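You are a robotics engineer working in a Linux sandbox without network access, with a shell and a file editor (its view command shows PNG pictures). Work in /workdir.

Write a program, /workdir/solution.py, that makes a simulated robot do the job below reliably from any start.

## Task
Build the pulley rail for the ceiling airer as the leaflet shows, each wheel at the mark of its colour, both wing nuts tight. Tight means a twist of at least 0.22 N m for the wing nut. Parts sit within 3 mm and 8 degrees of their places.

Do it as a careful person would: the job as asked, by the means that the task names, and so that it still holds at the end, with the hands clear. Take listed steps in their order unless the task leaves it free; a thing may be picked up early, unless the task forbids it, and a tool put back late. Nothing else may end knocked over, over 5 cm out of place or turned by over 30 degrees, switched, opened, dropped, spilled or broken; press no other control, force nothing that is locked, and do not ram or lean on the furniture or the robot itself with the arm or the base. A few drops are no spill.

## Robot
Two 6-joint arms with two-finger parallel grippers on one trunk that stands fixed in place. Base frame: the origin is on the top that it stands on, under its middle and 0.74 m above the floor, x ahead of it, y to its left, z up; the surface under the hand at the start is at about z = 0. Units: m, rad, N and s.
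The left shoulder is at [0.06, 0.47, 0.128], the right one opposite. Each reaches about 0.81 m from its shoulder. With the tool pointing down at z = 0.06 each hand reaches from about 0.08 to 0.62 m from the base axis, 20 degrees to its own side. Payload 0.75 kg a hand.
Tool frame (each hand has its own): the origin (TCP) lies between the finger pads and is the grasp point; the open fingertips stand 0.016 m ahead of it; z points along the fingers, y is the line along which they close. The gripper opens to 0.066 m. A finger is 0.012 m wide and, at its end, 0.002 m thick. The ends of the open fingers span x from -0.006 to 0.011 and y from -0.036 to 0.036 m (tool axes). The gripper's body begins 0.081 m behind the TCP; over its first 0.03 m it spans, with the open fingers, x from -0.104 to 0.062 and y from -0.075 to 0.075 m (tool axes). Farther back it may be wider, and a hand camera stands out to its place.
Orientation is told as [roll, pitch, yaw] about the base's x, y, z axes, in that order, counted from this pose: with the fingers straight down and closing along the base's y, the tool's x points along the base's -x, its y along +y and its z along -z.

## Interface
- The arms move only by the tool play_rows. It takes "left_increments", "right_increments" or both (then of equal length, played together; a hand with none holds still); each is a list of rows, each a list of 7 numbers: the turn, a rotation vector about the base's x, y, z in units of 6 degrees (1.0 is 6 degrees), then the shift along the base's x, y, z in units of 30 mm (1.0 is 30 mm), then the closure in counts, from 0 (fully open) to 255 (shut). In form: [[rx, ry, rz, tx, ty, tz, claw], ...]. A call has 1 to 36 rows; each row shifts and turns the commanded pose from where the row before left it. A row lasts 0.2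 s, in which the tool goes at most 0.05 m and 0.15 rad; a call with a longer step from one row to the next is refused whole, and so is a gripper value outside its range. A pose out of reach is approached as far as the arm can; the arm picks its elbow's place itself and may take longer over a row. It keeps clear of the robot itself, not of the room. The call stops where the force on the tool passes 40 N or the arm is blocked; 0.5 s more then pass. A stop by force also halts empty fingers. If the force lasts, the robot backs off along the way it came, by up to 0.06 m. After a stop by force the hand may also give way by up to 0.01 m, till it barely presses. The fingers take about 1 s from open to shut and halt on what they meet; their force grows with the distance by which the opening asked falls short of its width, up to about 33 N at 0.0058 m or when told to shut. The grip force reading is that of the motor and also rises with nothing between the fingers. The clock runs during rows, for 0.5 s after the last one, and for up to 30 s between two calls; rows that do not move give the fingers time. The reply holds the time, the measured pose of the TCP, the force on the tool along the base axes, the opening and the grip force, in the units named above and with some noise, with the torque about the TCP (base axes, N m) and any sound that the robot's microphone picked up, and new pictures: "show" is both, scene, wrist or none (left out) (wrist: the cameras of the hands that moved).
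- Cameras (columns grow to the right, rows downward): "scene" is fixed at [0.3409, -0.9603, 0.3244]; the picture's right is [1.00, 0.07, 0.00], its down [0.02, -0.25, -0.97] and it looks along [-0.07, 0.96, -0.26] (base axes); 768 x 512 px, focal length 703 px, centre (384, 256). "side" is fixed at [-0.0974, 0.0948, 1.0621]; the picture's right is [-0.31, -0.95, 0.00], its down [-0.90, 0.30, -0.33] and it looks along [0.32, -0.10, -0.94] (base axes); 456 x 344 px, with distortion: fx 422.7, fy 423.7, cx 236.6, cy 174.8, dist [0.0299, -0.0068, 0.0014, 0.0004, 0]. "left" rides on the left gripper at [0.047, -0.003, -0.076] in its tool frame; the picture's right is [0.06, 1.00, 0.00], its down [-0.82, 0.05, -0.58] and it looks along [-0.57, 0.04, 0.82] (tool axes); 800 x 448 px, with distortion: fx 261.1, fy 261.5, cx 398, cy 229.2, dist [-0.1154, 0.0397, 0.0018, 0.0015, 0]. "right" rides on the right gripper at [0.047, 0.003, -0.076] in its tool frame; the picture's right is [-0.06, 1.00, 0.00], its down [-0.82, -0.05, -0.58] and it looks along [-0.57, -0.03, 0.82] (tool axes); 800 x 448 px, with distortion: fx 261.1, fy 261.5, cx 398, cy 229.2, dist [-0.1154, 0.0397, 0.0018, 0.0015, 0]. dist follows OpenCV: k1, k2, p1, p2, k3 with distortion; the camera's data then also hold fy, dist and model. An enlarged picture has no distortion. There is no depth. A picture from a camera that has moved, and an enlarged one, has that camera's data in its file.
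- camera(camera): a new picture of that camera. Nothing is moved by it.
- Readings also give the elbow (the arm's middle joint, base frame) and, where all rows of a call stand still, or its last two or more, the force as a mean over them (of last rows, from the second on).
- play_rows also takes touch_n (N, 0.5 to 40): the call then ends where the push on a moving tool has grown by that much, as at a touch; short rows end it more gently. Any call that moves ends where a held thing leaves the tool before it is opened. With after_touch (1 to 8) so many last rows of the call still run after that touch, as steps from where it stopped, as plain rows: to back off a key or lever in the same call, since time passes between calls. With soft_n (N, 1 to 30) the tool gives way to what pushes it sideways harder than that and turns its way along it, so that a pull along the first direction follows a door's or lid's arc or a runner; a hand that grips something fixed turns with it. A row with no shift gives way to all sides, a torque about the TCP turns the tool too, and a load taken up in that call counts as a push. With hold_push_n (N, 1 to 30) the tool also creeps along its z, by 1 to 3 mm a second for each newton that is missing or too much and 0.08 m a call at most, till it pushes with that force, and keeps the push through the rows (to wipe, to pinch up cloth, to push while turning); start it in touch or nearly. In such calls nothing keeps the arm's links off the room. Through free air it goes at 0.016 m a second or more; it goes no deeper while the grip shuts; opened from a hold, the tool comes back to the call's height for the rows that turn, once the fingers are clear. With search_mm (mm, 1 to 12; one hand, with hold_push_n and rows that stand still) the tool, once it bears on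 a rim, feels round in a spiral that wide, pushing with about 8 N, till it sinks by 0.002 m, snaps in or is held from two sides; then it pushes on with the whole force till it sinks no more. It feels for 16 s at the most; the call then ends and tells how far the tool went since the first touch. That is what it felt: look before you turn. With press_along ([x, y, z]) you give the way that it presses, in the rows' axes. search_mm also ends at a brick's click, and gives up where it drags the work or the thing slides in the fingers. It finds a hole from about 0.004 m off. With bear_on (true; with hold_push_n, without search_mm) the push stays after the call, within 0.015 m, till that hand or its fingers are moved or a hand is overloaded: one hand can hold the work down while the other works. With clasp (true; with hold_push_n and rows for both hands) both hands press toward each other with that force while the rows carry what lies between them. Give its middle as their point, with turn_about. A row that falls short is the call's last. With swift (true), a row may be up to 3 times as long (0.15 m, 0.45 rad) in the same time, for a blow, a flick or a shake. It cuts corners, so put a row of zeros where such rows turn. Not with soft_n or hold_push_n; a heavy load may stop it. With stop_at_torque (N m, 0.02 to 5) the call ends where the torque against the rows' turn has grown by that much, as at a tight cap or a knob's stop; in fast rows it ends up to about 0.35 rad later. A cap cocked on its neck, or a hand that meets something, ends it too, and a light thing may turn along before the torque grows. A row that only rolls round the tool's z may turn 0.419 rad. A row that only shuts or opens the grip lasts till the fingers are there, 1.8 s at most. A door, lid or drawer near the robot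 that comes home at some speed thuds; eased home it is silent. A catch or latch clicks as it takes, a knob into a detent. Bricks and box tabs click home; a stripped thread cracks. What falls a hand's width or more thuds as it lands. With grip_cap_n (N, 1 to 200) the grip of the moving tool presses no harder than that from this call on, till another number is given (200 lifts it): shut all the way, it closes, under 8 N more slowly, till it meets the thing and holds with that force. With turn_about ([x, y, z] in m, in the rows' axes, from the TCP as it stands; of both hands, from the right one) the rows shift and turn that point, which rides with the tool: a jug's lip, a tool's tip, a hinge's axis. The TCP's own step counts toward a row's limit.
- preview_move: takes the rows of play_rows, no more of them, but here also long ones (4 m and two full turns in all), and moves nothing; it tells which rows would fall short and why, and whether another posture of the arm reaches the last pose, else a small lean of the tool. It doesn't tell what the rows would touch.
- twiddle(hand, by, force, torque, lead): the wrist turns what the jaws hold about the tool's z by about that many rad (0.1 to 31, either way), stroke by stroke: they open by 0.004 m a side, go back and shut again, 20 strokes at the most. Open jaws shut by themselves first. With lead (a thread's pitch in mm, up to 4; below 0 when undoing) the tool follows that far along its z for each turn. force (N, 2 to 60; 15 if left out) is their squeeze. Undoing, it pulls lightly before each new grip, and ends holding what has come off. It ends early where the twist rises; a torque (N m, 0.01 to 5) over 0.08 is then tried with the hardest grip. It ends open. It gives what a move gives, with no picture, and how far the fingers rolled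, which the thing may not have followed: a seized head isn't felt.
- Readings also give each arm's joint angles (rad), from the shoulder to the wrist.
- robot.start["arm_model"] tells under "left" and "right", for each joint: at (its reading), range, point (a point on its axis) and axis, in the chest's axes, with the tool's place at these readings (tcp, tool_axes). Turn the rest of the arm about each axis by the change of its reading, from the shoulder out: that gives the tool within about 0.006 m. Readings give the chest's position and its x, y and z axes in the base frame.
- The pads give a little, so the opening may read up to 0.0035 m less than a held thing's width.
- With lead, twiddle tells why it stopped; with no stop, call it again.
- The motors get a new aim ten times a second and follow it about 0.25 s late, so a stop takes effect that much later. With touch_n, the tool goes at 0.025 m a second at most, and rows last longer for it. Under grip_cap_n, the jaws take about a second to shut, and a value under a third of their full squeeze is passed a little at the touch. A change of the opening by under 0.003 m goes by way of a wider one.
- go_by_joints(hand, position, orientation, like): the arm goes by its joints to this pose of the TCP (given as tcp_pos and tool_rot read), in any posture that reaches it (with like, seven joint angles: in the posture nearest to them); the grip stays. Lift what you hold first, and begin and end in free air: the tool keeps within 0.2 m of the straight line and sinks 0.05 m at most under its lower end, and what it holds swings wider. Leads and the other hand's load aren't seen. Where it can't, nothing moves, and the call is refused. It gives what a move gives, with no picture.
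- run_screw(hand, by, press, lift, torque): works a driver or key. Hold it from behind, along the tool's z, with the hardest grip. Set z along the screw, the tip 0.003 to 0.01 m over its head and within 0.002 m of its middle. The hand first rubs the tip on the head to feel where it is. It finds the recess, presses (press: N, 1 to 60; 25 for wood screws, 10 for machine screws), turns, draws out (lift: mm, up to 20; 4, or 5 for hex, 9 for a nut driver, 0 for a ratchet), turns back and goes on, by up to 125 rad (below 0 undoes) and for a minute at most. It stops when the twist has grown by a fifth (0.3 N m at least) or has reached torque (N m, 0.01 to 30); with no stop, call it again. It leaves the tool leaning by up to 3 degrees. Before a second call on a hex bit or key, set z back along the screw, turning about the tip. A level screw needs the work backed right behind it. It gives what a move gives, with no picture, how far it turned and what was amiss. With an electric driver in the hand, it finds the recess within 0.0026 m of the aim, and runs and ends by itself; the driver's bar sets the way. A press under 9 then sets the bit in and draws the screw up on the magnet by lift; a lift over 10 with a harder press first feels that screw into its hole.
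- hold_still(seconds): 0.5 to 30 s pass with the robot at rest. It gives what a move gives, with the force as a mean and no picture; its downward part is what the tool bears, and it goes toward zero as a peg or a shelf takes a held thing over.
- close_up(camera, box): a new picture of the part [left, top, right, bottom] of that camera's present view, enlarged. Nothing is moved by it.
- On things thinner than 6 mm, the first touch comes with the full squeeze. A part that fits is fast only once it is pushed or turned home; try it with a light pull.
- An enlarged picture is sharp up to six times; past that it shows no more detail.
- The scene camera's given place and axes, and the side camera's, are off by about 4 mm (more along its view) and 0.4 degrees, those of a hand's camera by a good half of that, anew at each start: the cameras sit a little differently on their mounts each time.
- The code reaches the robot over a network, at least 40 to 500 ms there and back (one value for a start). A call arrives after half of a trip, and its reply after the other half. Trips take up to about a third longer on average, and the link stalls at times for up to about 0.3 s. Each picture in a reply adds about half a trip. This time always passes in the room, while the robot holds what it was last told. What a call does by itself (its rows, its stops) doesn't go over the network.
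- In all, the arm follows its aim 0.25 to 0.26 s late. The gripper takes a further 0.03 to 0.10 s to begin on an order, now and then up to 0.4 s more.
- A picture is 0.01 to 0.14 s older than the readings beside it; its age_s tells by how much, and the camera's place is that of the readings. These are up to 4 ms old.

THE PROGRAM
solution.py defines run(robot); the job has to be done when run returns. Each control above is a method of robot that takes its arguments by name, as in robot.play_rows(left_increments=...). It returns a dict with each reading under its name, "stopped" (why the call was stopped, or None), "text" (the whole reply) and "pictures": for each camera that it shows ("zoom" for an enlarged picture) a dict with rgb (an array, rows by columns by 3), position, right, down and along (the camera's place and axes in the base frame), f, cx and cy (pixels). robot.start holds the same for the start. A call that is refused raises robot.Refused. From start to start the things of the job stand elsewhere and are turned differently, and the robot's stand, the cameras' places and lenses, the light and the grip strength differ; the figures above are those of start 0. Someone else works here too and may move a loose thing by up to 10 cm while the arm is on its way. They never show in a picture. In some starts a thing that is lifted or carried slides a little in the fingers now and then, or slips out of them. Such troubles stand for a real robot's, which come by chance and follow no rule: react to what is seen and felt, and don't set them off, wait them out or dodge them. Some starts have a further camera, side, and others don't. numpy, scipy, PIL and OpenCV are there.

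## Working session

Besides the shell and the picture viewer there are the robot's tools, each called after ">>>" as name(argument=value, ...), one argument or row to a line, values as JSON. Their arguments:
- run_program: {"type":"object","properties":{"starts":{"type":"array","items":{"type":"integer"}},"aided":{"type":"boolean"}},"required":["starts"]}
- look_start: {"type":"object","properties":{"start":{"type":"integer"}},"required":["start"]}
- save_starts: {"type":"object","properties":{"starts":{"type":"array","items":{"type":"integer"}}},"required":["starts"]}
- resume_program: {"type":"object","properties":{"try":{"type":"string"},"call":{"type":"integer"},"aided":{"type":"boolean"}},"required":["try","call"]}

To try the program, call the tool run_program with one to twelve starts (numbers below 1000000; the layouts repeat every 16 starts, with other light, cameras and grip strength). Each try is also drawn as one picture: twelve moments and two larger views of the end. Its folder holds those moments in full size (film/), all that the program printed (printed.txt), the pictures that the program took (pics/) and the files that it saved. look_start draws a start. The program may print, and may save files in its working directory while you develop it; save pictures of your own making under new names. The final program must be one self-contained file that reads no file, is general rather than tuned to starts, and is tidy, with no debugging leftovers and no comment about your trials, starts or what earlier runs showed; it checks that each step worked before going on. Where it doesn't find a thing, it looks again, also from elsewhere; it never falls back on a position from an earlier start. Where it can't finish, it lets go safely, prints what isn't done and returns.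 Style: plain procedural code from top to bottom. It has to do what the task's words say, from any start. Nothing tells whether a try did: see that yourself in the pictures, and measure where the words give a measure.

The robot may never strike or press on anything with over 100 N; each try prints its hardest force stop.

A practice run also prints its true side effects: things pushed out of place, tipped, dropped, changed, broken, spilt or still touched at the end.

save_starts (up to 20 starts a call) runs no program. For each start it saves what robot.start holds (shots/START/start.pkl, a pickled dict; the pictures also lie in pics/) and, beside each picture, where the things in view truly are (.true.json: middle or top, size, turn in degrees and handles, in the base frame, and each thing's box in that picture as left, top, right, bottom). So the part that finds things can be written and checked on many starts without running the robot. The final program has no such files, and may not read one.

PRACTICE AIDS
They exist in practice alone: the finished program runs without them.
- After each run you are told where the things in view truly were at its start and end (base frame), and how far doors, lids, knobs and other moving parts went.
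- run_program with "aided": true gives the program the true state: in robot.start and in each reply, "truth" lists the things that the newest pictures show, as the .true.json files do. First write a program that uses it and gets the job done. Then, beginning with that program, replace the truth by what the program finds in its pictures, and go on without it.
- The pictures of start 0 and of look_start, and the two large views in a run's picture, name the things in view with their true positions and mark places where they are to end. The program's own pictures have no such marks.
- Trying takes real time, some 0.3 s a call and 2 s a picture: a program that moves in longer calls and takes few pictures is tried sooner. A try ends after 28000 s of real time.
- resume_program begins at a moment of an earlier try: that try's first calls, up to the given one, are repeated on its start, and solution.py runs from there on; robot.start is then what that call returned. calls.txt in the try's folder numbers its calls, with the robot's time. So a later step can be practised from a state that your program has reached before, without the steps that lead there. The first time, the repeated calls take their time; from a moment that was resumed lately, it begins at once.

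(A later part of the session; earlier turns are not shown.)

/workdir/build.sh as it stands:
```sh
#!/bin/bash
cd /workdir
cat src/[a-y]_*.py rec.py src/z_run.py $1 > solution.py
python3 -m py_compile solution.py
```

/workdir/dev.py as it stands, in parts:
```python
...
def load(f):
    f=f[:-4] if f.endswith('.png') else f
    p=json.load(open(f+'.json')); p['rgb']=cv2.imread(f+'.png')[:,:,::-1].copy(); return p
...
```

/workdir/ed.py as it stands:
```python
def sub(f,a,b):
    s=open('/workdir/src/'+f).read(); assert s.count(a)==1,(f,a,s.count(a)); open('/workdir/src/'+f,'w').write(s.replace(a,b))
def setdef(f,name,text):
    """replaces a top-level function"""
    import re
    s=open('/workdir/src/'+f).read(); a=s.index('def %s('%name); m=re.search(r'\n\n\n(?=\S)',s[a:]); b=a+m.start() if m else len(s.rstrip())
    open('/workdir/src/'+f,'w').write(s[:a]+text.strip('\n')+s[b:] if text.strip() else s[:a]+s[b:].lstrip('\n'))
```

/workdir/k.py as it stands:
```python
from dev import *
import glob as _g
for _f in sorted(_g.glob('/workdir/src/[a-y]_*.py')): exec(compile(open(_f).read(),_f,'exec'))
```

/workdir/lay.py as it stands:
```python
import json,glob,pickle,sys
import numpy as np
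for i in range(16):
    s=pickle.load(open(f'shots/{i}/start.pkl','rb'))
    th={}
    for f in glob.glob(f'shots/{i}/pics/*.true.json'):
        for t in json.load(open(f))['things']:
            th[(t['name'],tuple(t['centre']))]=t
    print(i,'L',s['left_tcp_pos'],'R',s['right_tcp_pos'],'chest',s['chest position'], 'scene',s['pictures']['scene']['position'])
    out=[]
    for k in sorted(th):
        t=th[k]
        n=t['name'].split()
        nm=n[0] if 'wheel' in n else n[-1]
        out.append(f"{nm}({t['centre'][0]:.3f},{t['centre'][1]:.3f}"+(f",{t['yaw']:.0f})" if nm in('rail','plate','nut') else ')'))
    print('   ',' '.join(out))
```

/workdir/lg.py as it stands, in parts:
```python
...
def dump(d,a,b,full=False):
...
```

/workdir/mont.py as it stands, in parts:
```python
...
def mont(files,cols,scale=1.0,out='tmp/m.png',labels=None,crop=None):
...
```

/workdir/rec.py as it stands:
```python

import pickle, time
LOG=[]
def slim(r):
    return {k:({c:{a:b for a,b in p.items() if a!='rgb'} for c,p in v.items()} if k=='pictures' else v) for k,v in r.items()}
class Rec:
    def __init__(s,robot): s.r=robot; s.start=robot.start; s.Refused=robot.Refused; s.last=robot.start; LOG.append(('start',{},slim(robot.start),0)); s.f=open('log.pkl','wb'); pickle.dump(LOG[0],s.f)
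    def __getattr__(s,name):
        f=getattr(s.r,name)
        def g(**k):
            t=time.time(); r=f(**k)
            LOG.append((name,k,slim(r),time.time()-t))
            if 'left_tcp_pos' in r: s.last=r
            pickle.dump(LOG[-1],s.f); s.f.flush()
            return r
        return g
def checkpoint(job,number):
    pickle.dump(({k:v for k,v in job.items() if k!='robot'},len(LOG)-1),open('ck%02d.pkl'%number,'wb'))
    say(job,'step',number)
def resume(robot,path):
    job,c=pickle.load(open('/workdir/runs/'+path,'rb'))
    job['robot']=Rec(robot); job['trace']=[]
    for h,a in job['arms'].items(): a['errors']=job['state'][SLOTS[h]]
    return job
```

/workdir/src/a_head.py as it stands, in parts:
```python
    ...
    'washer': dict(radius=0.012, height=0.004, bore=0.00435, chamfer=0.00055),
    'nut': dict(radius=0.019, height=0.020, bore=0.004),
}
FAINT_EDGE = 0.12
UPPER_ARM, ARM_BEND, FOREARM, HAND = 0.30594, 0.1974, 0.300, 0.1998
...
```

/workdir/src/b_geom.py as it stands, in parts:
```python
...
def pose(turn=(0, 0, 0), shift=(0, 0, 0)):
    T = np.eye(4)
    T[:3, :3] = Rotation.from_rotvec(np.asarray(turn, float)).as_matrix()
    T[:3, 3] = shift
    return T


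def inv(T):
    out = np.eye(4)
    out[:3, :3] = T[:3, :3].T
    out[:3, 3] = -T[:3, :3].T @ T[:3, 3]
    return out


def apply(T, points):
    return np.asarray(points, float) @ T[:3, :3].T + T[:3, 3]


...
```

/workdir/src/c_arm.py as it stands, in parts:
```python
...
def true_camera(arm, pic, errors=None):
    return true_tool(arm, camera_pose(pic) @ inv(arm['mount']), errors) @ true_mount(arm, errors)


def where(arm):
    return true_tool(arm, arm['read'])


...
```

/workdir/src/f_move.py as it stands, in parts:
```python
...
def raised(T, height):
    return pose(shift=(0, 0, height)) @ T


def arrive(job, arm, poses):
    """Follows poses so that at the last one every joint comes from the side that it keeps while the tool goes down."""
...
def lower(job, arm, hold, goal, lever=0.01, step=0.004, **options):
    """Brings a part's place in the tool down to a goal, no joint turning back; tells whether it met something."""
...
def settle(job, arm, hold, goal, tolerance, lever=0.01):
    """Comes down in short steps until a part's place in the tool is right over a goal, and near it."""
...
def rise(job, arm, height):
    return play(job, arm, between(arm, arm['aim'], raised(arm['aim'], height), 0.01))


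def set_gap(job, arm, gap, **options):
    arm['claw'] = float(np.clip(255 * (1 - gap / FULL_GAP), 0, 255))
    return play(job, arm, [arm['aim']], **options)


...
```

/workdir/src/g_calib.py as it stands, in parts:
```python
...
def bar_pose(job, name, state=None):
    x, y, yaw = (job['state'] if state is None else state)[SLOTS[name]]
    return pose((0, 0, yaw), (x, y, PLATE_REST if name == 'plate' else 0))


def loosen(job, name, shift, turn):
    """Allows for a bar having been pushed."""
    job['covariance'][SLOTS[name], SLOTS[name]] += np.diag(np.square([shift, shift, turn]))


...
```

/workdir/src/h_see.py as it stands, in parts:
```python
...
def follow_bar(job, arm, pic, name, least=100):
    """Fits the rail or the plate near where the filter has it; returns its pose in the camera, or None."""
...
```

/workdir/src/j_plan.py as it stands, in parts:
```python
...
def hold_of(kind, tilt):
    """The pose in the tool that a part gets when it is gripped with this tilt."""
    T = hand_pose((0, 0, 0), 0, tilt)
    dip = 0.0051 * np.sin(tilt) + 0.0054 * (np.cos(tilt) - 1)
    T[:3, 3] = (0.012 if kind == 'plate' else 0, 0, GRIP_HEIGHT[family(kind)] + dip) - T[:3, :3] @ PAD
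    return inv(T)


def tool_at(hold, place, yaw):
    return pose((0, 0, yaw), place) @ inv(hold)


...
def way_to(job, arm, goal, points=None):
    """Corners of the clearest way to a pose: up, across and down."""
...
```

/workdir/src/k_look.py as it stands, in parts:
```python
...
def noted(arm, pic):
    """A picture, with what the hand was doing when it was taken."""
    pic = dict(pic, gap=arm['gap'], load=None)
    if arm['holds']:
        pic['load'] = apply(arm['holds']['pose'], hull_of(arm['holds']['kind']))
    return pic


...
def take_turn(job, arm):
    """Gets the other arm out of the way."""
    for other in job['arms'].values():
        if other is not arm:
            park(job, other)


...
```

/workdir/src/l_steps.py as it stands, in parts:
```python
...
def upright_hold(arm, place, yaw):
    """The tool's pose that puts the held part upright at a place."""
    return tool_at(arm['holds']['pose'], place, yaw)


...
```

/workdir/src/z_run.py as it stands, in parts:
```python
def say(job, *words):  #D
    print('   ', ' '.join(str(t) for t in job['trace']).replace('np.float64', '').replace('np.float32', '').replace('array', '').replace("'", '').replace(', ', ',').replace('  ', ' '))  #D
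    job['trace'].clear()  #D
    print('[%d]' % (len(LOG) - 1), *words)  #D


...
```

View /workdir/runs/014_start4/film.png

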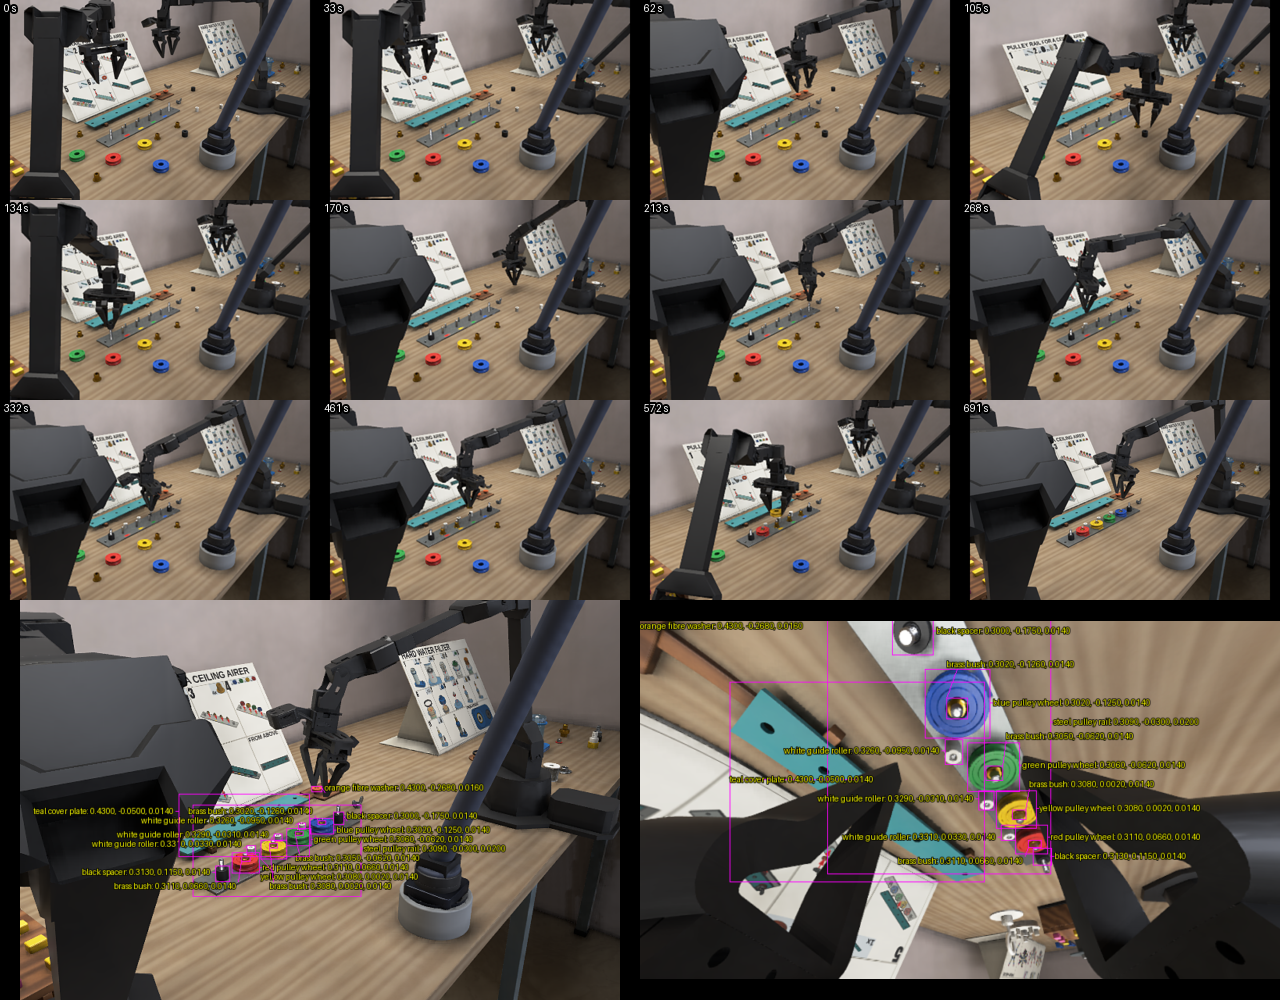

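```bash
cd /workdir && python3 lay.py | cut -c1-700; cat t22.py; cat dev.py mont.py lg.py; ls runs runs/014_start4 | head -60; tail -30 runs/014_start4/printed.txt
```

```text
0 L [0.3453, 0.068, 0.2051] R [0.2862, -0.2072, 0.3031] chest [-0.0001, 0.0, 0.128] scene [ 0.3409 -0.9603  0.3244]
    spacer(0.190,-0.252) spacer(0.215,-0.074) blue(0.112,0.234) bush(0.179,0.128) bush(0.237,0.001) bush(0.325,0.286) bush(0.426,0.150) green(0.386,0.319) washer(0.432,-0.296) red(0.308,0.182) rail(0.308,-0.046,-92) plate(0.431,-0.078,-90) roller(0.205,-0.164) roller(0.385,-0.408) roller(0.476,-0.407) yellow(0.069,0.096)
1 L [0.3425, 0.0822, 0.2049] R [0.3123, -0.1629, 0.2356] chest [-0.0002, 0.0, 0.128] scene [-0.3687  0.5132  0.4018]
    spacer(0.217,-0.082) spacer(0.238,-0.278) blue(0.122,0.170) bush(0.210,0.057) bush(0.235,-0.004) bush(0.365,-0.063) bush(0.410,0.271) green(0.324,0.276) washer(0.430,-0.268) red(0.395,0.188) rail(0.302,-0.050,-90) plate(0.430,-0.050,-90) roller(0.182,-0.419) roller(0.298,-0.393) roller(0.363,-0.133) yellow(0.211,0.190)
2 L [0.3241, 0.1406, 0.2607] R [0.3069, -0.1748, 0.2468] chest [-0.0001, -0.0001, 0.1282] scene [ 0.1634 -0.8315  0.394 ]
    spacer(0.203,-0.197) spacer(0.443,-0.350) blue(0.247,0.390) bush(0.364,0.253) bush(0.369,-0.024) bush(0.489,0.233) bush(0.548,0.233) green(0.465,0.302) washer(0.442,-0.219) red(0.282,0.281) rail(0.302,0.000,-90) plate(0.453,-0.002,-93) roller(0.087,-0.045) roller(0.185,-0.338) roller(0.219,-0.067) yellow(0.126,0.181)
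3 L [0.3441, 0.0775, 0.2052] R [0.2851, -0.2094, 0.3166] chest [0.0001, 0.0, 0.1282] scene [ 0.0353 -0.9369  0.461 ]
    spacer(0.308,-0.277) spacer(0.509,-0.433) blue(0.162,0.259) bush(0.207,0.170) bush(0.229,-0.150) bush(0.358,0.324) bush(0.500,0.006) green(0.336,0.262) washer(0.430,-0.268) red(0.324,0.183) rail(0.318,-0.049,-83) plate(0.430,-0.050,-90) roller(0.089,-0.238) roller(0.245,-0.308) roller(0.355,-0.277) yellow(0.135,-0.009)
4 L [0.3395, 0.0942, 0.2049] R [0.3891, -0.2721, 0.2068] chest [-0.0001, 0.0001, 0.1277] scene [-0.2763  0.6142  0.4487]
    spacer(0.146,-0.056) spacer(0.357,-0.440) blue(0.098,0.130) bush(0.196,0.269) bush(0.202,-0.093) bush(0.206,0.014) bush(0.415,0.160) green(0.316,0.241) washer(0.430,-0.268) red(0.223,0.189) rail(0.309,-0.031,-93) plate(0.430,-0.050,-90) roller(0.061,-0.274) roller(0.157,-0.335) roller(0.219,-0.249) yellow(0.205,0.076)
5 L [0.3241, 0.1419, 0.2797] R [0.3131, -0.1626, 0.2401] chest [0.0, -0.0001, 0.128] scene [-0.0254 -0.9834  0.3886]
    spacer(0.211,-0.329) spacer(0.337,-0.233) blue(0.177,0.155) bush(0.088,0.176) bush(0.369,0.166) bush(0.446,0.269) bush(0.508,0.251) green(0.365,0.280) washer(0.466,-0.209) red(0.344,0.071) rail(0.234,-0.079,88) plate(0.458,0.009,-88) roller(0.056,-0.331) roller(0.447,-0.402) roller(0.501,-0.354) yellow(0.270,0.169)
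6 L [0.3686, 0.1958, 0.2064] R [0.328, -0.1281, 0.2524] chest [0.0002, -0.0001, 0.1281] scene [ 0.1103 -0.8587  0.5225]
    spacer(0.090,-0.159) spacer(0.161,-0.115) blue(0.229,0.324) bush(0.067,0.210) bush(0.152,-0.064) bush(0.400,0.378) bush(0.404,0.241) green(0.348,0.301) washer(0.471,-0.221) red(0.341,0.219) rail(0.311,-0.006,-89) plate(0.451,-0.004,-85) roller(0.173,-0.014) roller(0.246,-0.007) roller(0.417,-0.347) yellow(0.188,0.170)
7 L [0.3306, 0.1242, 0.2523] R [0.3139, -0.1617, 0.2358] chest [-0.0, -0.0002, 0.1281] scene [-0.1217 -0.988   0.4247]
    spacer(0.270,-0.429) spacer(0.313,-0.369) blue(0.177,0.205) bush(0.096,0.326) bush(0.108,0.032) bush(0.293,0.328) bush(0.662,0.204) green(0.429,0.287) washer(0.446,-0.240) red(0.356,0.185) rail(0.302,-0.046,-78) plate(0.443,-0.022,-89) roller(0.170,-0.324) roller(0.276,-0.291) roller(0.379,-0.419) yellow(0.258,0.197)
8 L [0.2873, -0.0047, 0.2038] R [0.3069, -0.3663, 0.2834] chest [-0.0, 0.0, 0.1282] scene [ 0.5094 -0.9832  0.5621]
    spacer(0.339,-0.388) spacer(0.421,-0.574) blue(0.170,0.178) bush(0.192,-0.145) bush(0.236,0.204) bush(0.372,0.038) bush(0.510,0.136) green(0.326,0.231) washer(0.430,-0.368) red(0.244,0.124) rail(0.289,-0.131,-94) plate(0.430,-0.150,-90) roller(0.128,-0.342) roller(0.301,-0.516) roller(0.339,-0.528) yellow(0.116,-0.087)
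9 L [0.3348, 0.1085, 0.2051] R [0.3302, -0.1207, 0.2056] chest [0.0001, -0.0001, 0.1282] scene [ 0.4984 -0.9425  0.401 ]
    spacer(0.362,-0.336) spacer(0.593,-0.350) blue(0.203,0.281) bush(0.300,0.151) bush(0.430,0.176) bush(0.431,0.220) bush(0.519,0.272) green(0.428,0.295) washer(0.430,-0.268) red(0.335,0.260) rail(0.318,-0.065,-97) plate(0.430,-0.050,-90) roller(0.186,-0.332) roller(0.220,-0.305) roller(0.274,-0.334) yellow(0.179,0.204)
10 L [0.3678, 0.1982, 0.2063] R [0.3298, -0.1213, 0.2058] chest [-0.0001, -0.0001, 0.1279] scene [0.3536 0.8569 0.4124]
    spacer(0.206,-0.435) spacer(0.545,-0.392) blue(0.177,0.294) bush(0.088,0.104) bush(0.153,0.098) bush(0.279,0.287) bush(0.573,0.230) green(0.431,0.278) washer(0.419,-0.239) red(0.361,0.232) rail(0.297,-0.031,-95) plate(0.421,-0.021,-91) roller(0.187,-0.280) roller(0.223,-0.092) roller(0.285,-0.371) yellow(0.280,0.201)
11 L [0.3264, 0.1332, 0.2061] R [0.3187, -0.1508, 0.2542] chest [0.0001, 0.0001, 0.1279] scene [ 0.0858 -0.8658  0.5282]
    spacer(0.114,-0.182) spacer(0.138,-0.090) blue(0.203,0.085) bush(0.039,0.256) bush(0.325,0.345) bush(0.440,0.147) bush(0.515,0.239) green(0.255,0.166) washer(0.453,-0.291) red(0.338,0.206) rail(0.310,-0.067,-82) plate(0.438,-0.074,-86) roller(0.156,-0.155) roller(0.223,-0.412) roller(0.230,-0.144) yellow(0.115,-0.027)
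12 L [0.3355, 0.1064, 0.2334] R [0.362, -0.2068, 0.2062] chest [0.0, 0.0001, 0.128] scene [0.4955 0.8099 0.3979]
    spacer(0.119,-0.271) spacer(0.305,-0.373) blue(0.277,0.270) bush(0.180,0.225) bush(0.434,0.311) bush(0.469,0.263) bush(0.655,0.143) green(0.433,0.193) washer(0.436,-0.262) red(0.338,0.169) rail(0.296,-0.057,-91) plate(0.449,-0.044,-93) roller(0.216,-0.282) roller(0.237,0.034) roller(0.353,-0.141) yellow(0.171,0.146)
13 L [0.3498, 0.0358, 0.2039] R [0.3178, -0.319, 0.3171] chest [-0.0, 0.0, 0.1279] scene [ 0.0665 -0.9613  0.5127]
    spacer(0.188,-0.175) spacer(0.400,-0.449) blue(0.145,0.227) bush(0.116,-0.127) bush(0.239,-0.057) bush(0.425,0.166) bush(0.470,0.115) green(0.432,0.250) washer(0.416,-0.308) red(0.346,0.158) rail(0.312,-0.095,-89) plate(0.416,-0.090,-90) roller(0.208,-0.127) roller(0.250,-0.386) roller(0.361,-0.421) yellow(0.154,0.121)
14 L [0.3278, 0.1323, 0.2611] R [0.3079, -0.1721, 0.2436] chest [-0.0002, 0.0, 0.128] scene [0.0307 0.7862 0.4724]
    spacer(0.263,-0.406) spacer(0.541,-0.309) blue(0.193,0.306) bush(0.180,0.119) bush(0.273,0.275) bush(0.454,0.159) bush(0.497,-0.024) green(0.402,0.275) washer(0.431,-0.288) red(0.313,0.196) rail(0.333,-0.064,-86) plate(0.431,-0.070,-90) roller(0.264,-0.181) roller(0.287,-0.369) roller(0.482,-0.401) yellow(0.081,0.112)
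15 L [0.3427, 0.0834, 0.2063] R [0.3059, -0.2859, 0.3099] chest [-0.0001, -0.0, 0.1279] scene [ 0.1381 -0.9839  0.4078]
    spacer(0.104,-0.141) spacer(0.329,-0.346) blue(0.099,0.283) bush(0.086,0.015) bush(0.269,0.250) bush(0.287,0.161) bush(0.410,0.130) green(0.307,0.322) washer(0.406,-0.307) red(0.327,0.228) rail(0.257,-0.087,86) plate(0.405,-0.089,-90) roller(0.262,-0.408) roller(0.346,-0.161) roller(0.485,-0.340) yellow(0.344,0.155)
from ba import *
out,rail,plate,pt,nuts=pickle.load(open('runs/010_start1/P.pkl','rb')); job=ck('runs/009_start1',0)
P=[p for p in out if p['name']=='nut']
def model(par,eye):
    q={k:v/1000 for k,v in par.items()}; near=np.arctan2(eye[1],eye[0]); R,H=q['R'],q['H']
    hub=np.vstack([arc((0,0,H-.0004),R,30,near+np.pi,1.45),arc((0,0,.0004),R,24,near,1.25),arc((0,0,H),q['R2'],24,near,1.4),arc((0,0,H),q['r'],30),flanks(0,0,R,.001,H-.001,eye,5)])
    poly=np.array([(q['ax'],H),(q['bx'],q['bz']),(q['cx'],q['cz']),(q['dx'],q['dz']),(q['ex'],q['ez']),(R,q['fz'])]); E=[]
    for s in (1,-1):
        for a,b in zip(poly,poly[1:]):
            nrm=np.array([-(b-a)[1]*s,(b-a)[0]]); strip=nrm@(eye[[0,2]]-a*(s,1))>0
            for side in(1,-1):
                face=side*eye[1]>q['t']
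                E.append(line((s*a[0],side*q['t'],a[1]),(s*b[0],side*q['t'],b[1]),8,float(strip or face)*(1 if strip!=face else .5)))
    S=np.vstack([hub,vis(np.vstack(E),eye,[(0,0,R-.0003,0,H-.0003)])])
    from matplotlib_free import inside
    d=eye-S[:,:3]
    for y in (q['t'],-q['t']):
        t=(y-S[:,1])/d[:,1]; c=S[:,:3]+t[:,None]*d
        S[:,6]*=~((t>0.004)&inside(poly,abs(c[:,0]),c[:,2]))
    return S
open('matplotlib_free.py','w').write('''import numpy as np
def inside(poly,x,z):
    ok=np.ones(len(x),bool)
    for a,b in zip(poly,np.roll(poly,-1,0)): ok&=(b[0]-a[0])*(z-a[1])-(b[1]-a[1])*(x-a[0])<-1e-6
    return ok
''')
par=dict(R=8.4,R2=7.9,H=11,r=4.5,t=1.7,ax=6.4,bx=11,bz=20,cx=16.3,cz=21,dx=18.3,dz=18.5,ex=19.2,ez=13,fz=0.5)
Ts=[]
for p in P:
    g=inv(p['cam'])@pose((0,0,0.15),np.r_[nuts[0]['place'],0])
    T,sh,_=locate(p,lambda e:(lambda S:S[S[:,6]>0])(model(par,e)),g,[.003,.003,1,.005,.005,.0002],0.006,0.0003,None,[(0,0,a) for a in np.arange(-.6,.6,.1)]); W=p['cam']@T; W[2,3]=0.0004; Ts.append(inv(p['cam'])@W) 
    W=p['cam']@T; print(round(sh,2),W[:3,3],np.degrees(rotvec(W)))
yaw=np.median([rotvec(p['cam']@T)[2] for p,T in zip(P,Ts)])
par,Ts=bundle(P,Ts,model,par,list(par),(5,5,4,4,3,3,2,2,2,2),psig=(0.005,0.0006))
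print([ ((p['cam']@T)[2,3]*1e3).round(1) for p,T in zip(P,Ts)])
mont([show(P[i],Ts[i],(lambda S:S[S[:,6]>0])(model(par,inv(Ts[i])[:3,3])),1,None,1.5) for i in (0,1,2,4,5,7,8,9)],4,1.0,crop=(190,0,610,448))
import numpy as np, cv2, json, glob, pickle, os
from scipy.spatial.transform import Rotation as Rot
from scipy.optimize import least_squares
from mont import mont
np.set_printoptions(precision=3,suppress=True,linewidth=200)
R0=np.diag([-1.,1.,-1.])
def rotm(rpy): return Rot.from_euler('xyz',rpy).as_matrix()@R0
def load(f):
    f=f[:-4] if f.endswith('.png') else f
    p=json.load(open(f+'.json')); p['rgb']=cv2.imread(f+'.png')[:,:,::-1].copy(); return p
def campose(p):
    R=np.array([p['right'],p['down'],p['along']],float).T
    u,_,v=np.linalg.svd(R); T=np.eye(4); T[:3,:3]=u@v; T[:3,3]=p['position']; return T
def proj(p,P):
    x=P[...,0]/P[...,2]; y=P[...,1]/P[...,2]
    if 'dist' in p:
        k1,k2,p1,p2,k3=p['dist']; r=x*x+y*y; s=1+r*(k1+r*(k2+r*k3))
        x,y=x*s+2*p1*x*y+p2*(r+2*x*x), y*s+p1*(r+2*y*y)+2*p2*x*y
    return np.stack([p['f']*x+p['cx']-.5,p.get('fy',p['f'])*y+p['cy']-.5],-1)
def app(T,P): return P@T[:3,:3].T+T[:3,3]
def inv(T): return np.linalg.inv(T)
def se3(r,t):
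    T=np.eye(4); T[:3,:3]=Rot.from_rotvec(r).as_matrix(); T[:3,3]=t; return T
def topview(p,T,x0,x1,y0,y1,z,res):
    # T: object->camera
    xs=np.arange(x0,x1,res); ys=np.arange(y1,y0,-res)
    X,Y=np.meshgrid(xs,ys); P=app(T,np.stack([X,Y,np.full_like(X,z)],-1))
    uv=proj(p,P).astype(np.float32); uv[P[...,2]<0.01]=-1
    return cv2.remap(p['rgb'],uv[...,0],uv[...,1],cv2.INTER_LINEAR)
def readlog(d):
    L=[]
    with open(d+'/log.pkl','rb') as f:
        while True:
            try: L.append(pickle.load(f))
            except EOFError: return L
import sys,cv2,numpy as np
def mont(files,cols,scale=1.0,out='tmp/m.png',labels=None,crop=None):
    ims=[cv2.imread(f) if isinstance(f,str) else f for f in files]
    if crop: ims=[i[crop[1]:crop[3],crop[0]:crop[2]] for i in ims]
    ims=[cv2.resize(i,None,fx=scale,fy=scale,interpolation=cv2.INTER_AREA if scale<1 else cv2.INTER_CUBIC) for i in ims]
    h=max(i.shape[0] for i in ims);w=max(i.shape[1] for i in ims)
    rows=(len(ims)+cols-1)//cols
    M=np.zeros((rows*h,cols*w,3),np.uint8)
    for k,i in enumerate(ims):
        i=i.copy()
        if labels: cv2.putText(i,str(labels[k]),(4,16),0,0.5,(0,255,255),1)
        M[k//cols*h:k//cols*h+i.shape[0],k%cols*w:k%cols*w+i.shape[1]]=i
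    cv2.imwrite(out,M)
from k import *
import sys
def dump(d,a,b,full=False):
    L=readlog(d)
    for i in range(a,min(b+1,len(L))):
        n,k,r,t=L[i]
        if n=='play_rows':
            h='left' if 'left_increments' in k else 'right'
            rows=np.array(k[h+'_increments']); o={x:y for x,y in k.items() if 'incr' not in x}
            print(i,h[0],len(rows),(rows[:,3:6].sum(0)*30).round(1),(rows[:,:3].sum(0)*6).round(1),round(rows[-1,6]),o or '',np.array(r[h+'_tcp_pos'])*1e3,np.degrees(r[h+'_tool_rot']).round(1),r[h+'_contact_force'],r[h+'_torque'][2],round(r[h+'_finger_gap']*1e3,1),(r['stopped'] or '')[8:(400 if full else 18)])
        elif n not in('close_up','camera','preview_move'): print(i,n,k,r['text'].split('chest axes')[-1][50:])
if __name__=='__main__': dump('runs/'+sys.argv[1],int(sys.argv[2]),int(sys.argv[3]),len(sys.argv)>4)
runs:
002_start1
003_start1
004_start1
004_start17
005_start1
006_start1
006_start2
007_start0
007_start1
007_start2
007_start3
007_start4
007_start5
007_start6
007_start7
008_start1
009_start1
009_start4
010_start1
011_start1
011_start4
012_start4
013_start4
014_start1
014_start4

runs/014_start4:
calls.txt
ck00.pkl
ck01.pkl
ck02.pkl
ck03.pkl
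ck04.pkl
ck05.pkl
ck06.pkl
ck07.pkl
ck08.pkl
ck09.pkl
ck10.pkl
ck11.pkl
ck12.pkl
ck13.pkl
film
film.png
log.pkl
pics
printed.txt
solution.py
    (see,(0.88),([ 0.3,-0.8,-1.2]),([0.1,0.1])) 2.2/9/0.2 0.7/3/0.2 (at,([-0.4,-0.4,-1. ])) (gap,0.0131) (yaw,32) (rail,((0.84),0)) (held,(0.93),([-0.2, 0. ,-0. , 0.8,-0.2, 0.6])) 0.7/7/0.2 0.7/4/0.3 0.9/-1/0.3 1.0/-1/0.3 | 1.5/7/0.4 0.4/2/0.5 (z,([ 1.2,-0.6,21.2])) (Z,([ 1.3,-0.8,-0.4])) (see,(0.87),([-0.2, 0.1,-0.6]),([0.2,0.2]))
[205] step 6
    
[206] bush [0.412 0.162] left 0 315 0.0 
    (see,(0.91),([ 2.3,-0.8,-1.8]),([ 0.1,-0.1])) 2.3/7/0.2 1.0/2/0.3 (at,([ 0.5,-0.2, 1.9])) (at,([-0.1, 0.4, 0. ])) (gap,0.0128) (yaw,17) (rail,((0.75),0)) (held,(0.87),([-0.3, 0. ,-0. , 0.8, 0.5, 1.1])) 1.3/7/0.2 0.7/3/0.3 0.9/2/0.3 1.0/0/1.0 | 1.1/7/0.2 0.9/3/0.1 0.9/2/0.3 0.6/2/0.4 (z,([ 1.5,-0.6,21.7])) (Z,([ 0.9, 0.2,-0. ])) (see,(0.86),([-0.4, 0.9,-0.6]),([0.2,0.1]))
[232] step 7
    
[234] bush [0.206 0.015] right 0 75 0.0 
    (see,(0.84),([-0.3, 0.6,-2.8]),([-0.1, 0.2])) 1.1/7/0.2 1.3/1/0.1 1.5/1/0.5 0.9/1/0.5 (at,([0.7,1.5,2.1])) (at,([0.5,1.3,0.3])) (gap,0.0125) (yaw,167) (rail,((0.79),1)) (held,(0.87),([ 0.2,-0.1,-0. ,-0.3,-0.3, 1.4])) 0.6/6/0.3 0.1/4/0.2 (z,([ 0.8, 0.4,17.9])) (Z,([ 0.8, 0.2,-0.5])) (see,(0.83),([ 0. , 0.5,-1.4]),([-0.3, 0. ]))
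[255] step 8
    
[256] bush [ 0.203 -0.091] right 0 75 0.0 
    (see,(0.83),([-0.4,-0.1,-3. ]),([ 0.1,-0. ])) 0.8/8/0.2 1.6/2/0.4 0.8/2/0.2 (at,([ 1.1, 1.3,-0.1])) (gap,0.0129) (yaw,152) (rail,((0.78),2)) (held,(0.91),([ 0.2,-0.3,-0. ,-0.3,-0.3, 1.5])) 0.1/7/0.4 0.3/4/0.4 (Z,([ 0.4,-0. ,20.1])) (z,([0.8,0.2,3. ])) (Z,([ 0.8, 0.2,-0.8])) (see,(0.84),([-0.3, 0.5,-1.4]),([-0.2,-0. ]))
[276] step 9
    
[278] red [0.222 0.19 ] left 0 300 0.0 
    (see,(0.89),([-0. ,-0. ,-0.5]),([0.1,0. ])) 0.2/7/0.2 0.5/3/0.2 (at,([0.2,0.6,0.1])) (gap,0.0422) (yaw,32) (rail,((0.83),1)) (held,(0.88),([-0.3, 0.5, 0. , 0.5, 0.2, 0.1])) 0.3/8/0.8 0.1/3/0.8 (z,([ 0.1, 0.2,16.4])) (Z,([ 1.2,-0.6,-0.3])) (see,(0.89),([ 0.2, 0.4,-0.6]),([ 0.1,-0.1]))
[296] step 10
    
[297] yellow [0.205 0.077] left 0 285 0.0 
    (see,(0.92),([-0.5,-0.4,-0.1]),([0. ,0.1])) 1.3/7/0.2 1.1/2/0.3 1.1/1/0.4 1.5/1/0.3 | 0.4/5/0.2 0.2/5/0.1 (at,([ 0.1,-0.1, 0.7])) (gap,0.0428) (yaw,17) (rail,((0.7),0)) (held,(0.83),([-0.6, 0.1,-0. , 0.9, 1.2, 0. ])) 0.6/5/0.8 0.9/4/0.8 0.1/-0/0.8 (z,([-0.2,-0.3,18.9])) (Z,([ 0.8,-0.4,-0.1])) (see,(0.87),([-0.5, 0.3,-0.2]),([0.2,0. ]))
[321] step 11
    
[322] green [0.315 0.243] left 0.17 315 0.36 
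    (see,(0.93),([ 0.4,-0. ,-0.8]),([ 0.4,-0.1])) 0.1/8/0.2 0.4/3/0.3 (at,([1.3,0.1,0.4])) (gap,0.0424) (yaw,17) (rail,((0.76),1)) (held,(0.85),([-0.4, 0.3,-0. , 0.7, 1.3, 0.2])) 1.1/1/0.8 1.5/0/1.0 0.6/0/0.6 0.6/0/0.6 | 0.8/8/0.2 0.6/5/0.2 (z,([ 0.9,-0.2,17.1])) (Z,([ 2. ,-0.8,-0. ])) (see,(0.89),([ 0.6,-0.2,-0. ]),([ 0.2,-0. ]))
[345] step 12
    
[347] blue [0.098 0.132] right 0.17 90 0.48 
    (see,(0.92),([-0.1,-0.2,-2.3]),([-0.2, 0.2])) 2.0/9/0.2 1.3/-0/0.6 1.8/-3/0.7 | 0.7/6/0.4 0.6/4/0.6 (at,([-0.2, 0.4,-0.1])) (gap,0.0428) (yaw,152) (rail,((0.72),1)) (held,(0.84),([ 0. , 0.2,-0. , 0.1,-0.2, 0.3])) 0.9/6/0.2 1.1/4/0.3 0.8/2/0.2 0.7/0/0.4 | 0.7/7/0.1 1.2/2/0.3 0.6/1/0.1 (z,([ 1. , 0.2,19.2])) (Z,([ 0.5, 0. ,-0.5])) (see,(0.88),([-0.4, 0.6,-0.7]),([-0.2, 0.1]))
[376] step 13
```

```bash
cd /workdir && python3 - <<'E'
from ed import *
sub('a_head.py',"    'nut': dict(radius=0.019, height=0.020, bore=0.004),\n","    'nut': dict(radius=0.019, height=0.020, bore=0.004),\n    'plate': dict(radius=0.026, height=0.004, bore=0.0047),\n")
E
cat > x3.py <<'E'
def run(robot):
    job=resume(robot,'014_start4/ck13.pkl'); out=[]
    def shot(arm,name,box):
        p=noted(arm,job['robot'].close_up(camera=arm['hand'],box=box)['pictures']['zoom']); p['name']=name; p['hand']=arm['hand']; p['cam']=true_camera(arm,p); p['tool']=where(arm); out.append(p)
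        print(name,p['rgb'].shape,p['f'],p['cx'],p['cy'])
        return p
    R=job['arms']['right']; arm=R
    take_turn(job,arm)
    hold=hold_of('plate',0.17)
    P=bar_pose(job,'plate'); yaw=job['state'][35]+np.pi*(np.sin(job['state'][35])<0)
    arm['claw']=0
    arrive(job,arm,way_to(job,arm,raised(tool_at(hold,P[:3,3],yaw),0.05)))
    loosen(job,'plate',0.003,0.01)
    print(follow_bar(job,arm,shot(arm,'rest',[250,0,550,400]),'plate',60) is not None,job['dbg'],(bar_pose(job,'plate')-P)[:3,3])
    P=bar_pose(job,'plate'); yaw=job['state'][35]+np.pi*(np.sin(job['state'][35])<0)
    goal=pose((0,0,yaw),P[:3,3])
    settle(job,arm,hold,raised(goal,0.008),0.001,0.05)
    for _ in range(2):
        t=lower(job,arm,hold,goal,0.05,touch_n=7); print(t,(where(arm)@hold-goal)[:3,3])
        if t or (where(arm)@hold-goal)[2,3]<0.001: break
    f0=job['robot'].hold_still(seconds=0.5)['right_contact_force']
    set_gap(job,arm,0); print(arm['gap'])
    arm['holds']=dict(kind='plate',pose=inv(where(arm))@goal)
    shot(arm,'gripped',[250,0,550,400])
    rise(job,arm,0.05); job['plate_rests']=False
    print(f0,job['robot'].hold_still(seconds=0.5)['right_contact_force'],arm['gap'])
    shot(arm,'lifted',[250,0,550,400])
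    rail=bar_pose(job,'rail'); ryaw=job['state'][32]+np.pi*(np.sin(job['state'][32])<0)
    for off,z in ((0.064,0.06),(0.035,0.06),(0,0.06)):
        arrive(job,arm,[upright_hold(arm,apply(rail,(0,off,z)),ryaw)])
        shot(arm,'beside',[230,0,570,400]); shot(arm,'beside',[200,0,600,224]); shot(arm,'beside',[250,224,550,392])
    say(job,'x'); pickle.dump(out,open('P.pkl','wb')); checkpoint(job,14)
E
./build.sh x3.py
```

```text
(no output)
```

>>> resume_program(
  try="014_start4",
  call=376,
)

```text
start 4: the program ran to its end; ended at 721 s after 23 calls; force stops 0; side effects: airer cover0 is still touched; airer cover0 does not stay where it was left; picture: runs/015_start4/film.png
truly, at the start (base frame, m): steel pulley rail middle [0.309, -0.031, 0.02], turned -93.0 degrees; white guide roller middle [0.157, -0.335, 0.009], turned 56.0 degrees; white guide roller middle [0.061, -0.274, 0.009], turned 166.0 degrees; white guide roller middle [0.219, -0.249, 0.009], turned -132.0 degrees; brass bush middle [0.202, -0.093, 0.009], turned -98.0 degrees; red pulley wheel middle [0.223, 0.189, 0.007], turned -71.0 degrees; brass bush middle [0.206, 0.014, 0.009], turned -152.0 degrees; yellow pulley wheel middle [0.205, 0.076, 0.007], turned 169.0 degrees; brass bush middle [0.415, 0.16, 0.009], turned -143.0 degrees; green pulley wheel middle [0.316, 0.241, 0.007], turned -81.0 degrees; brass bush middle [0.196, 0.269, 0.009], turned 178.0 degrees; blue pulley wheel middle [0.098, 0.13, 0.007], turned 71.0 degrees; teal cover plate middle [0.43, -0.05, 0.014], turned -90.0 degrees; black spacer middle [0.146, -0.056, 0.009], turned 167.0 degrees; orange fibre washer middle [0.43, -0.268, 0.016], turned -90.0 degrees; black spacer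 middle [0.357, -0.44, 0.009], turned -56.0 degrees
truly, at the end (base frame, m): steel pulley rail middle [0.309, -0.03, 0.02], turned -92.0 degrees; white guide roller middle [0.326, -0.095, 0.014], turned 56.0 degrees; white guide roller middle [0.329, -0.031, 0.014], turned 151.0 degrees; white guide roller middle [0.331, 0.033, 0.014], turned -134.0 degrees; brass bush middle [0.302, -0.126, 0.014], turned -111.0 degrees; red pulley wheel middle [0.311, 0.066, 0.014], turned -71.0 degrees; brass bush middle [0.305, -0.062, 0.014], turned -151.0 degrees; yellow pulley wheel middle [0.308, 0.002, 0.014], turned 169.0 degrees; brass bush middle [0.308, 0.002, 0.014], turned -173.0 degrees; green pulley wheel middle [0.306, -0.062, 0.014], turned -111.0 degrees; brass bush middle [0.311, 0.066, 0.014], turned 178.0 degrees; blue pulley wheel middle [0.302, -0.125, 0.014], turned 42.0 degrees; teal cover plate middle [0.303, -0.029, 0.063], turned -93.0 degrees; black spacer middle [0.313, 0.115, 0.014], turned -161.0 degrees; orange fibre washer middle [0.43, -0.268, 0.016], turned -90.0 degrees; black spacer middle [0.3, -0.175, 0.014], turned -11.0 degrees
rest (448, 800, 3) 269.1 398.5 259.5
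True (np.float64(0.89), 1) [ 0.00054864 -0.00020374  0.        ]
False [ 0.00021412 -0.00059927  0.00055175]
0.0515
gripped (448, 800, 3) 269.1 398.5 259.5
[-2.4, -1.3, 2.1] [0.3, 1.1, -5.0] 0.0515
lifted (448, 800, 3) 269.1 398.5 259.5
beside (448, 800, 3) 268.3 398.7 258.9
beside (448, 800, 3) 474.1 398.2 457.4
beside (448, 800, 3) 650.7 396.1 14.2
beside (448, 800, 3) 268.3 398.7 258.9
beside (448, 800, 3) 474.1 398.2 457.4
beside (448, 800, 3) 650.7 396.1 14.2
beside (448, 800, 3) 268.3 398.7 258.9
beside (448, 800, 3) 474.1 398.2 457.4
beside (448, 800, 3) 650.7 396.1 14.2
    1.6/7/0.1 1.0/2/0.5
[23] x
    
[23] step 14
```

```bash
cd /workdir && cat > t23.py <<'E'
from v import *
out=pickle.load(open('runs/015_start4/P.pkl','rb'))
mont([out[i]['rgb'][:,:,::-1] for i in (0,2,3,4,5,9,10,11)],2,0.9)
E
python3 t23.py; python3 lg.py 015_start4 0 30
```

```text
0 start {} 
1 r 14 [123.9  85.6 -28.7] [-2.  -0.1 28.7] 0  [427.8 -35.2  72.1] [ 0.7 -9.2 85.7] [0.2, 0.0, 1.2] -0.06 65.7 
3 r 9 [  2.7  -1.2 -31.7] [-0.1 -0.2  0.4] 0 {'touch_n': 8} [431.  -35.2  40.1] [ 0.5 -9.1 85.8] [-0.1, 1.1, 3.1] -0.08 65.7 
4 r 4 [-0.8 -1.4 -3.3] [-0.2  0.1  0.3] 0 {'touch_n': 8} [429.3 -37.   35.7] [ 0.8 -8.7 86.2] [-0.1, 2.0, 1.4] -0.06 65.7 
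5 r 4 [  0.8   0.3 -10.2] [ 0.4 -0.4 -0.2] 0 {'touch_n': 7} [430.2 -37.3  26. ] [ 0.3 -8.9 86.3] [-0.8, 0.7, 2.0] -0.05 65.7 
6 hold_still {'seconds': 0.5} 0]]
7 r 1 [0. 0. 0.] [0. 0. 0.] 255  [430.  -37.9  25.1] [ 0.4 -9.  86.4] [1.3, 2.2, 4.4] 0.12 51.5 
9 r 5 [ 0.  0. 50.] [ 0. -0.  0.] 255  [426.7 -42.2  52.1] [ 1.9 -6.9 86.1] [0.1, 1.0, -4.4] 0.07 51.5 
10 hold_still {'seconds': 0.5} 0]]
12 r 10 [-61.7  19.5  -3.9] [-0.1  0.4 -2.8] 255  [367.7 -19.   69.2] [ 0.5 -8.5 83.3] [0.4, 2.1, 0.3] -0.04 51.5 
16 r 10 [-27.9   1.7   3.9] [ 0.6 -0.1  0.2] 255  [341.5 -17.5  75.2] [ 0.4 -9.3 83.5] [-0.5, 0.6, 1.4] -0.04 51.5 
20 r 10 [-36.7   1.3  -2. ] [-0.2  0.   0.1] 255  [304.6 -16.5  74.2] [ 0.2 -9.3 83.7] [-0.3, 1.8, 0.3] -0.06 51.5 
```

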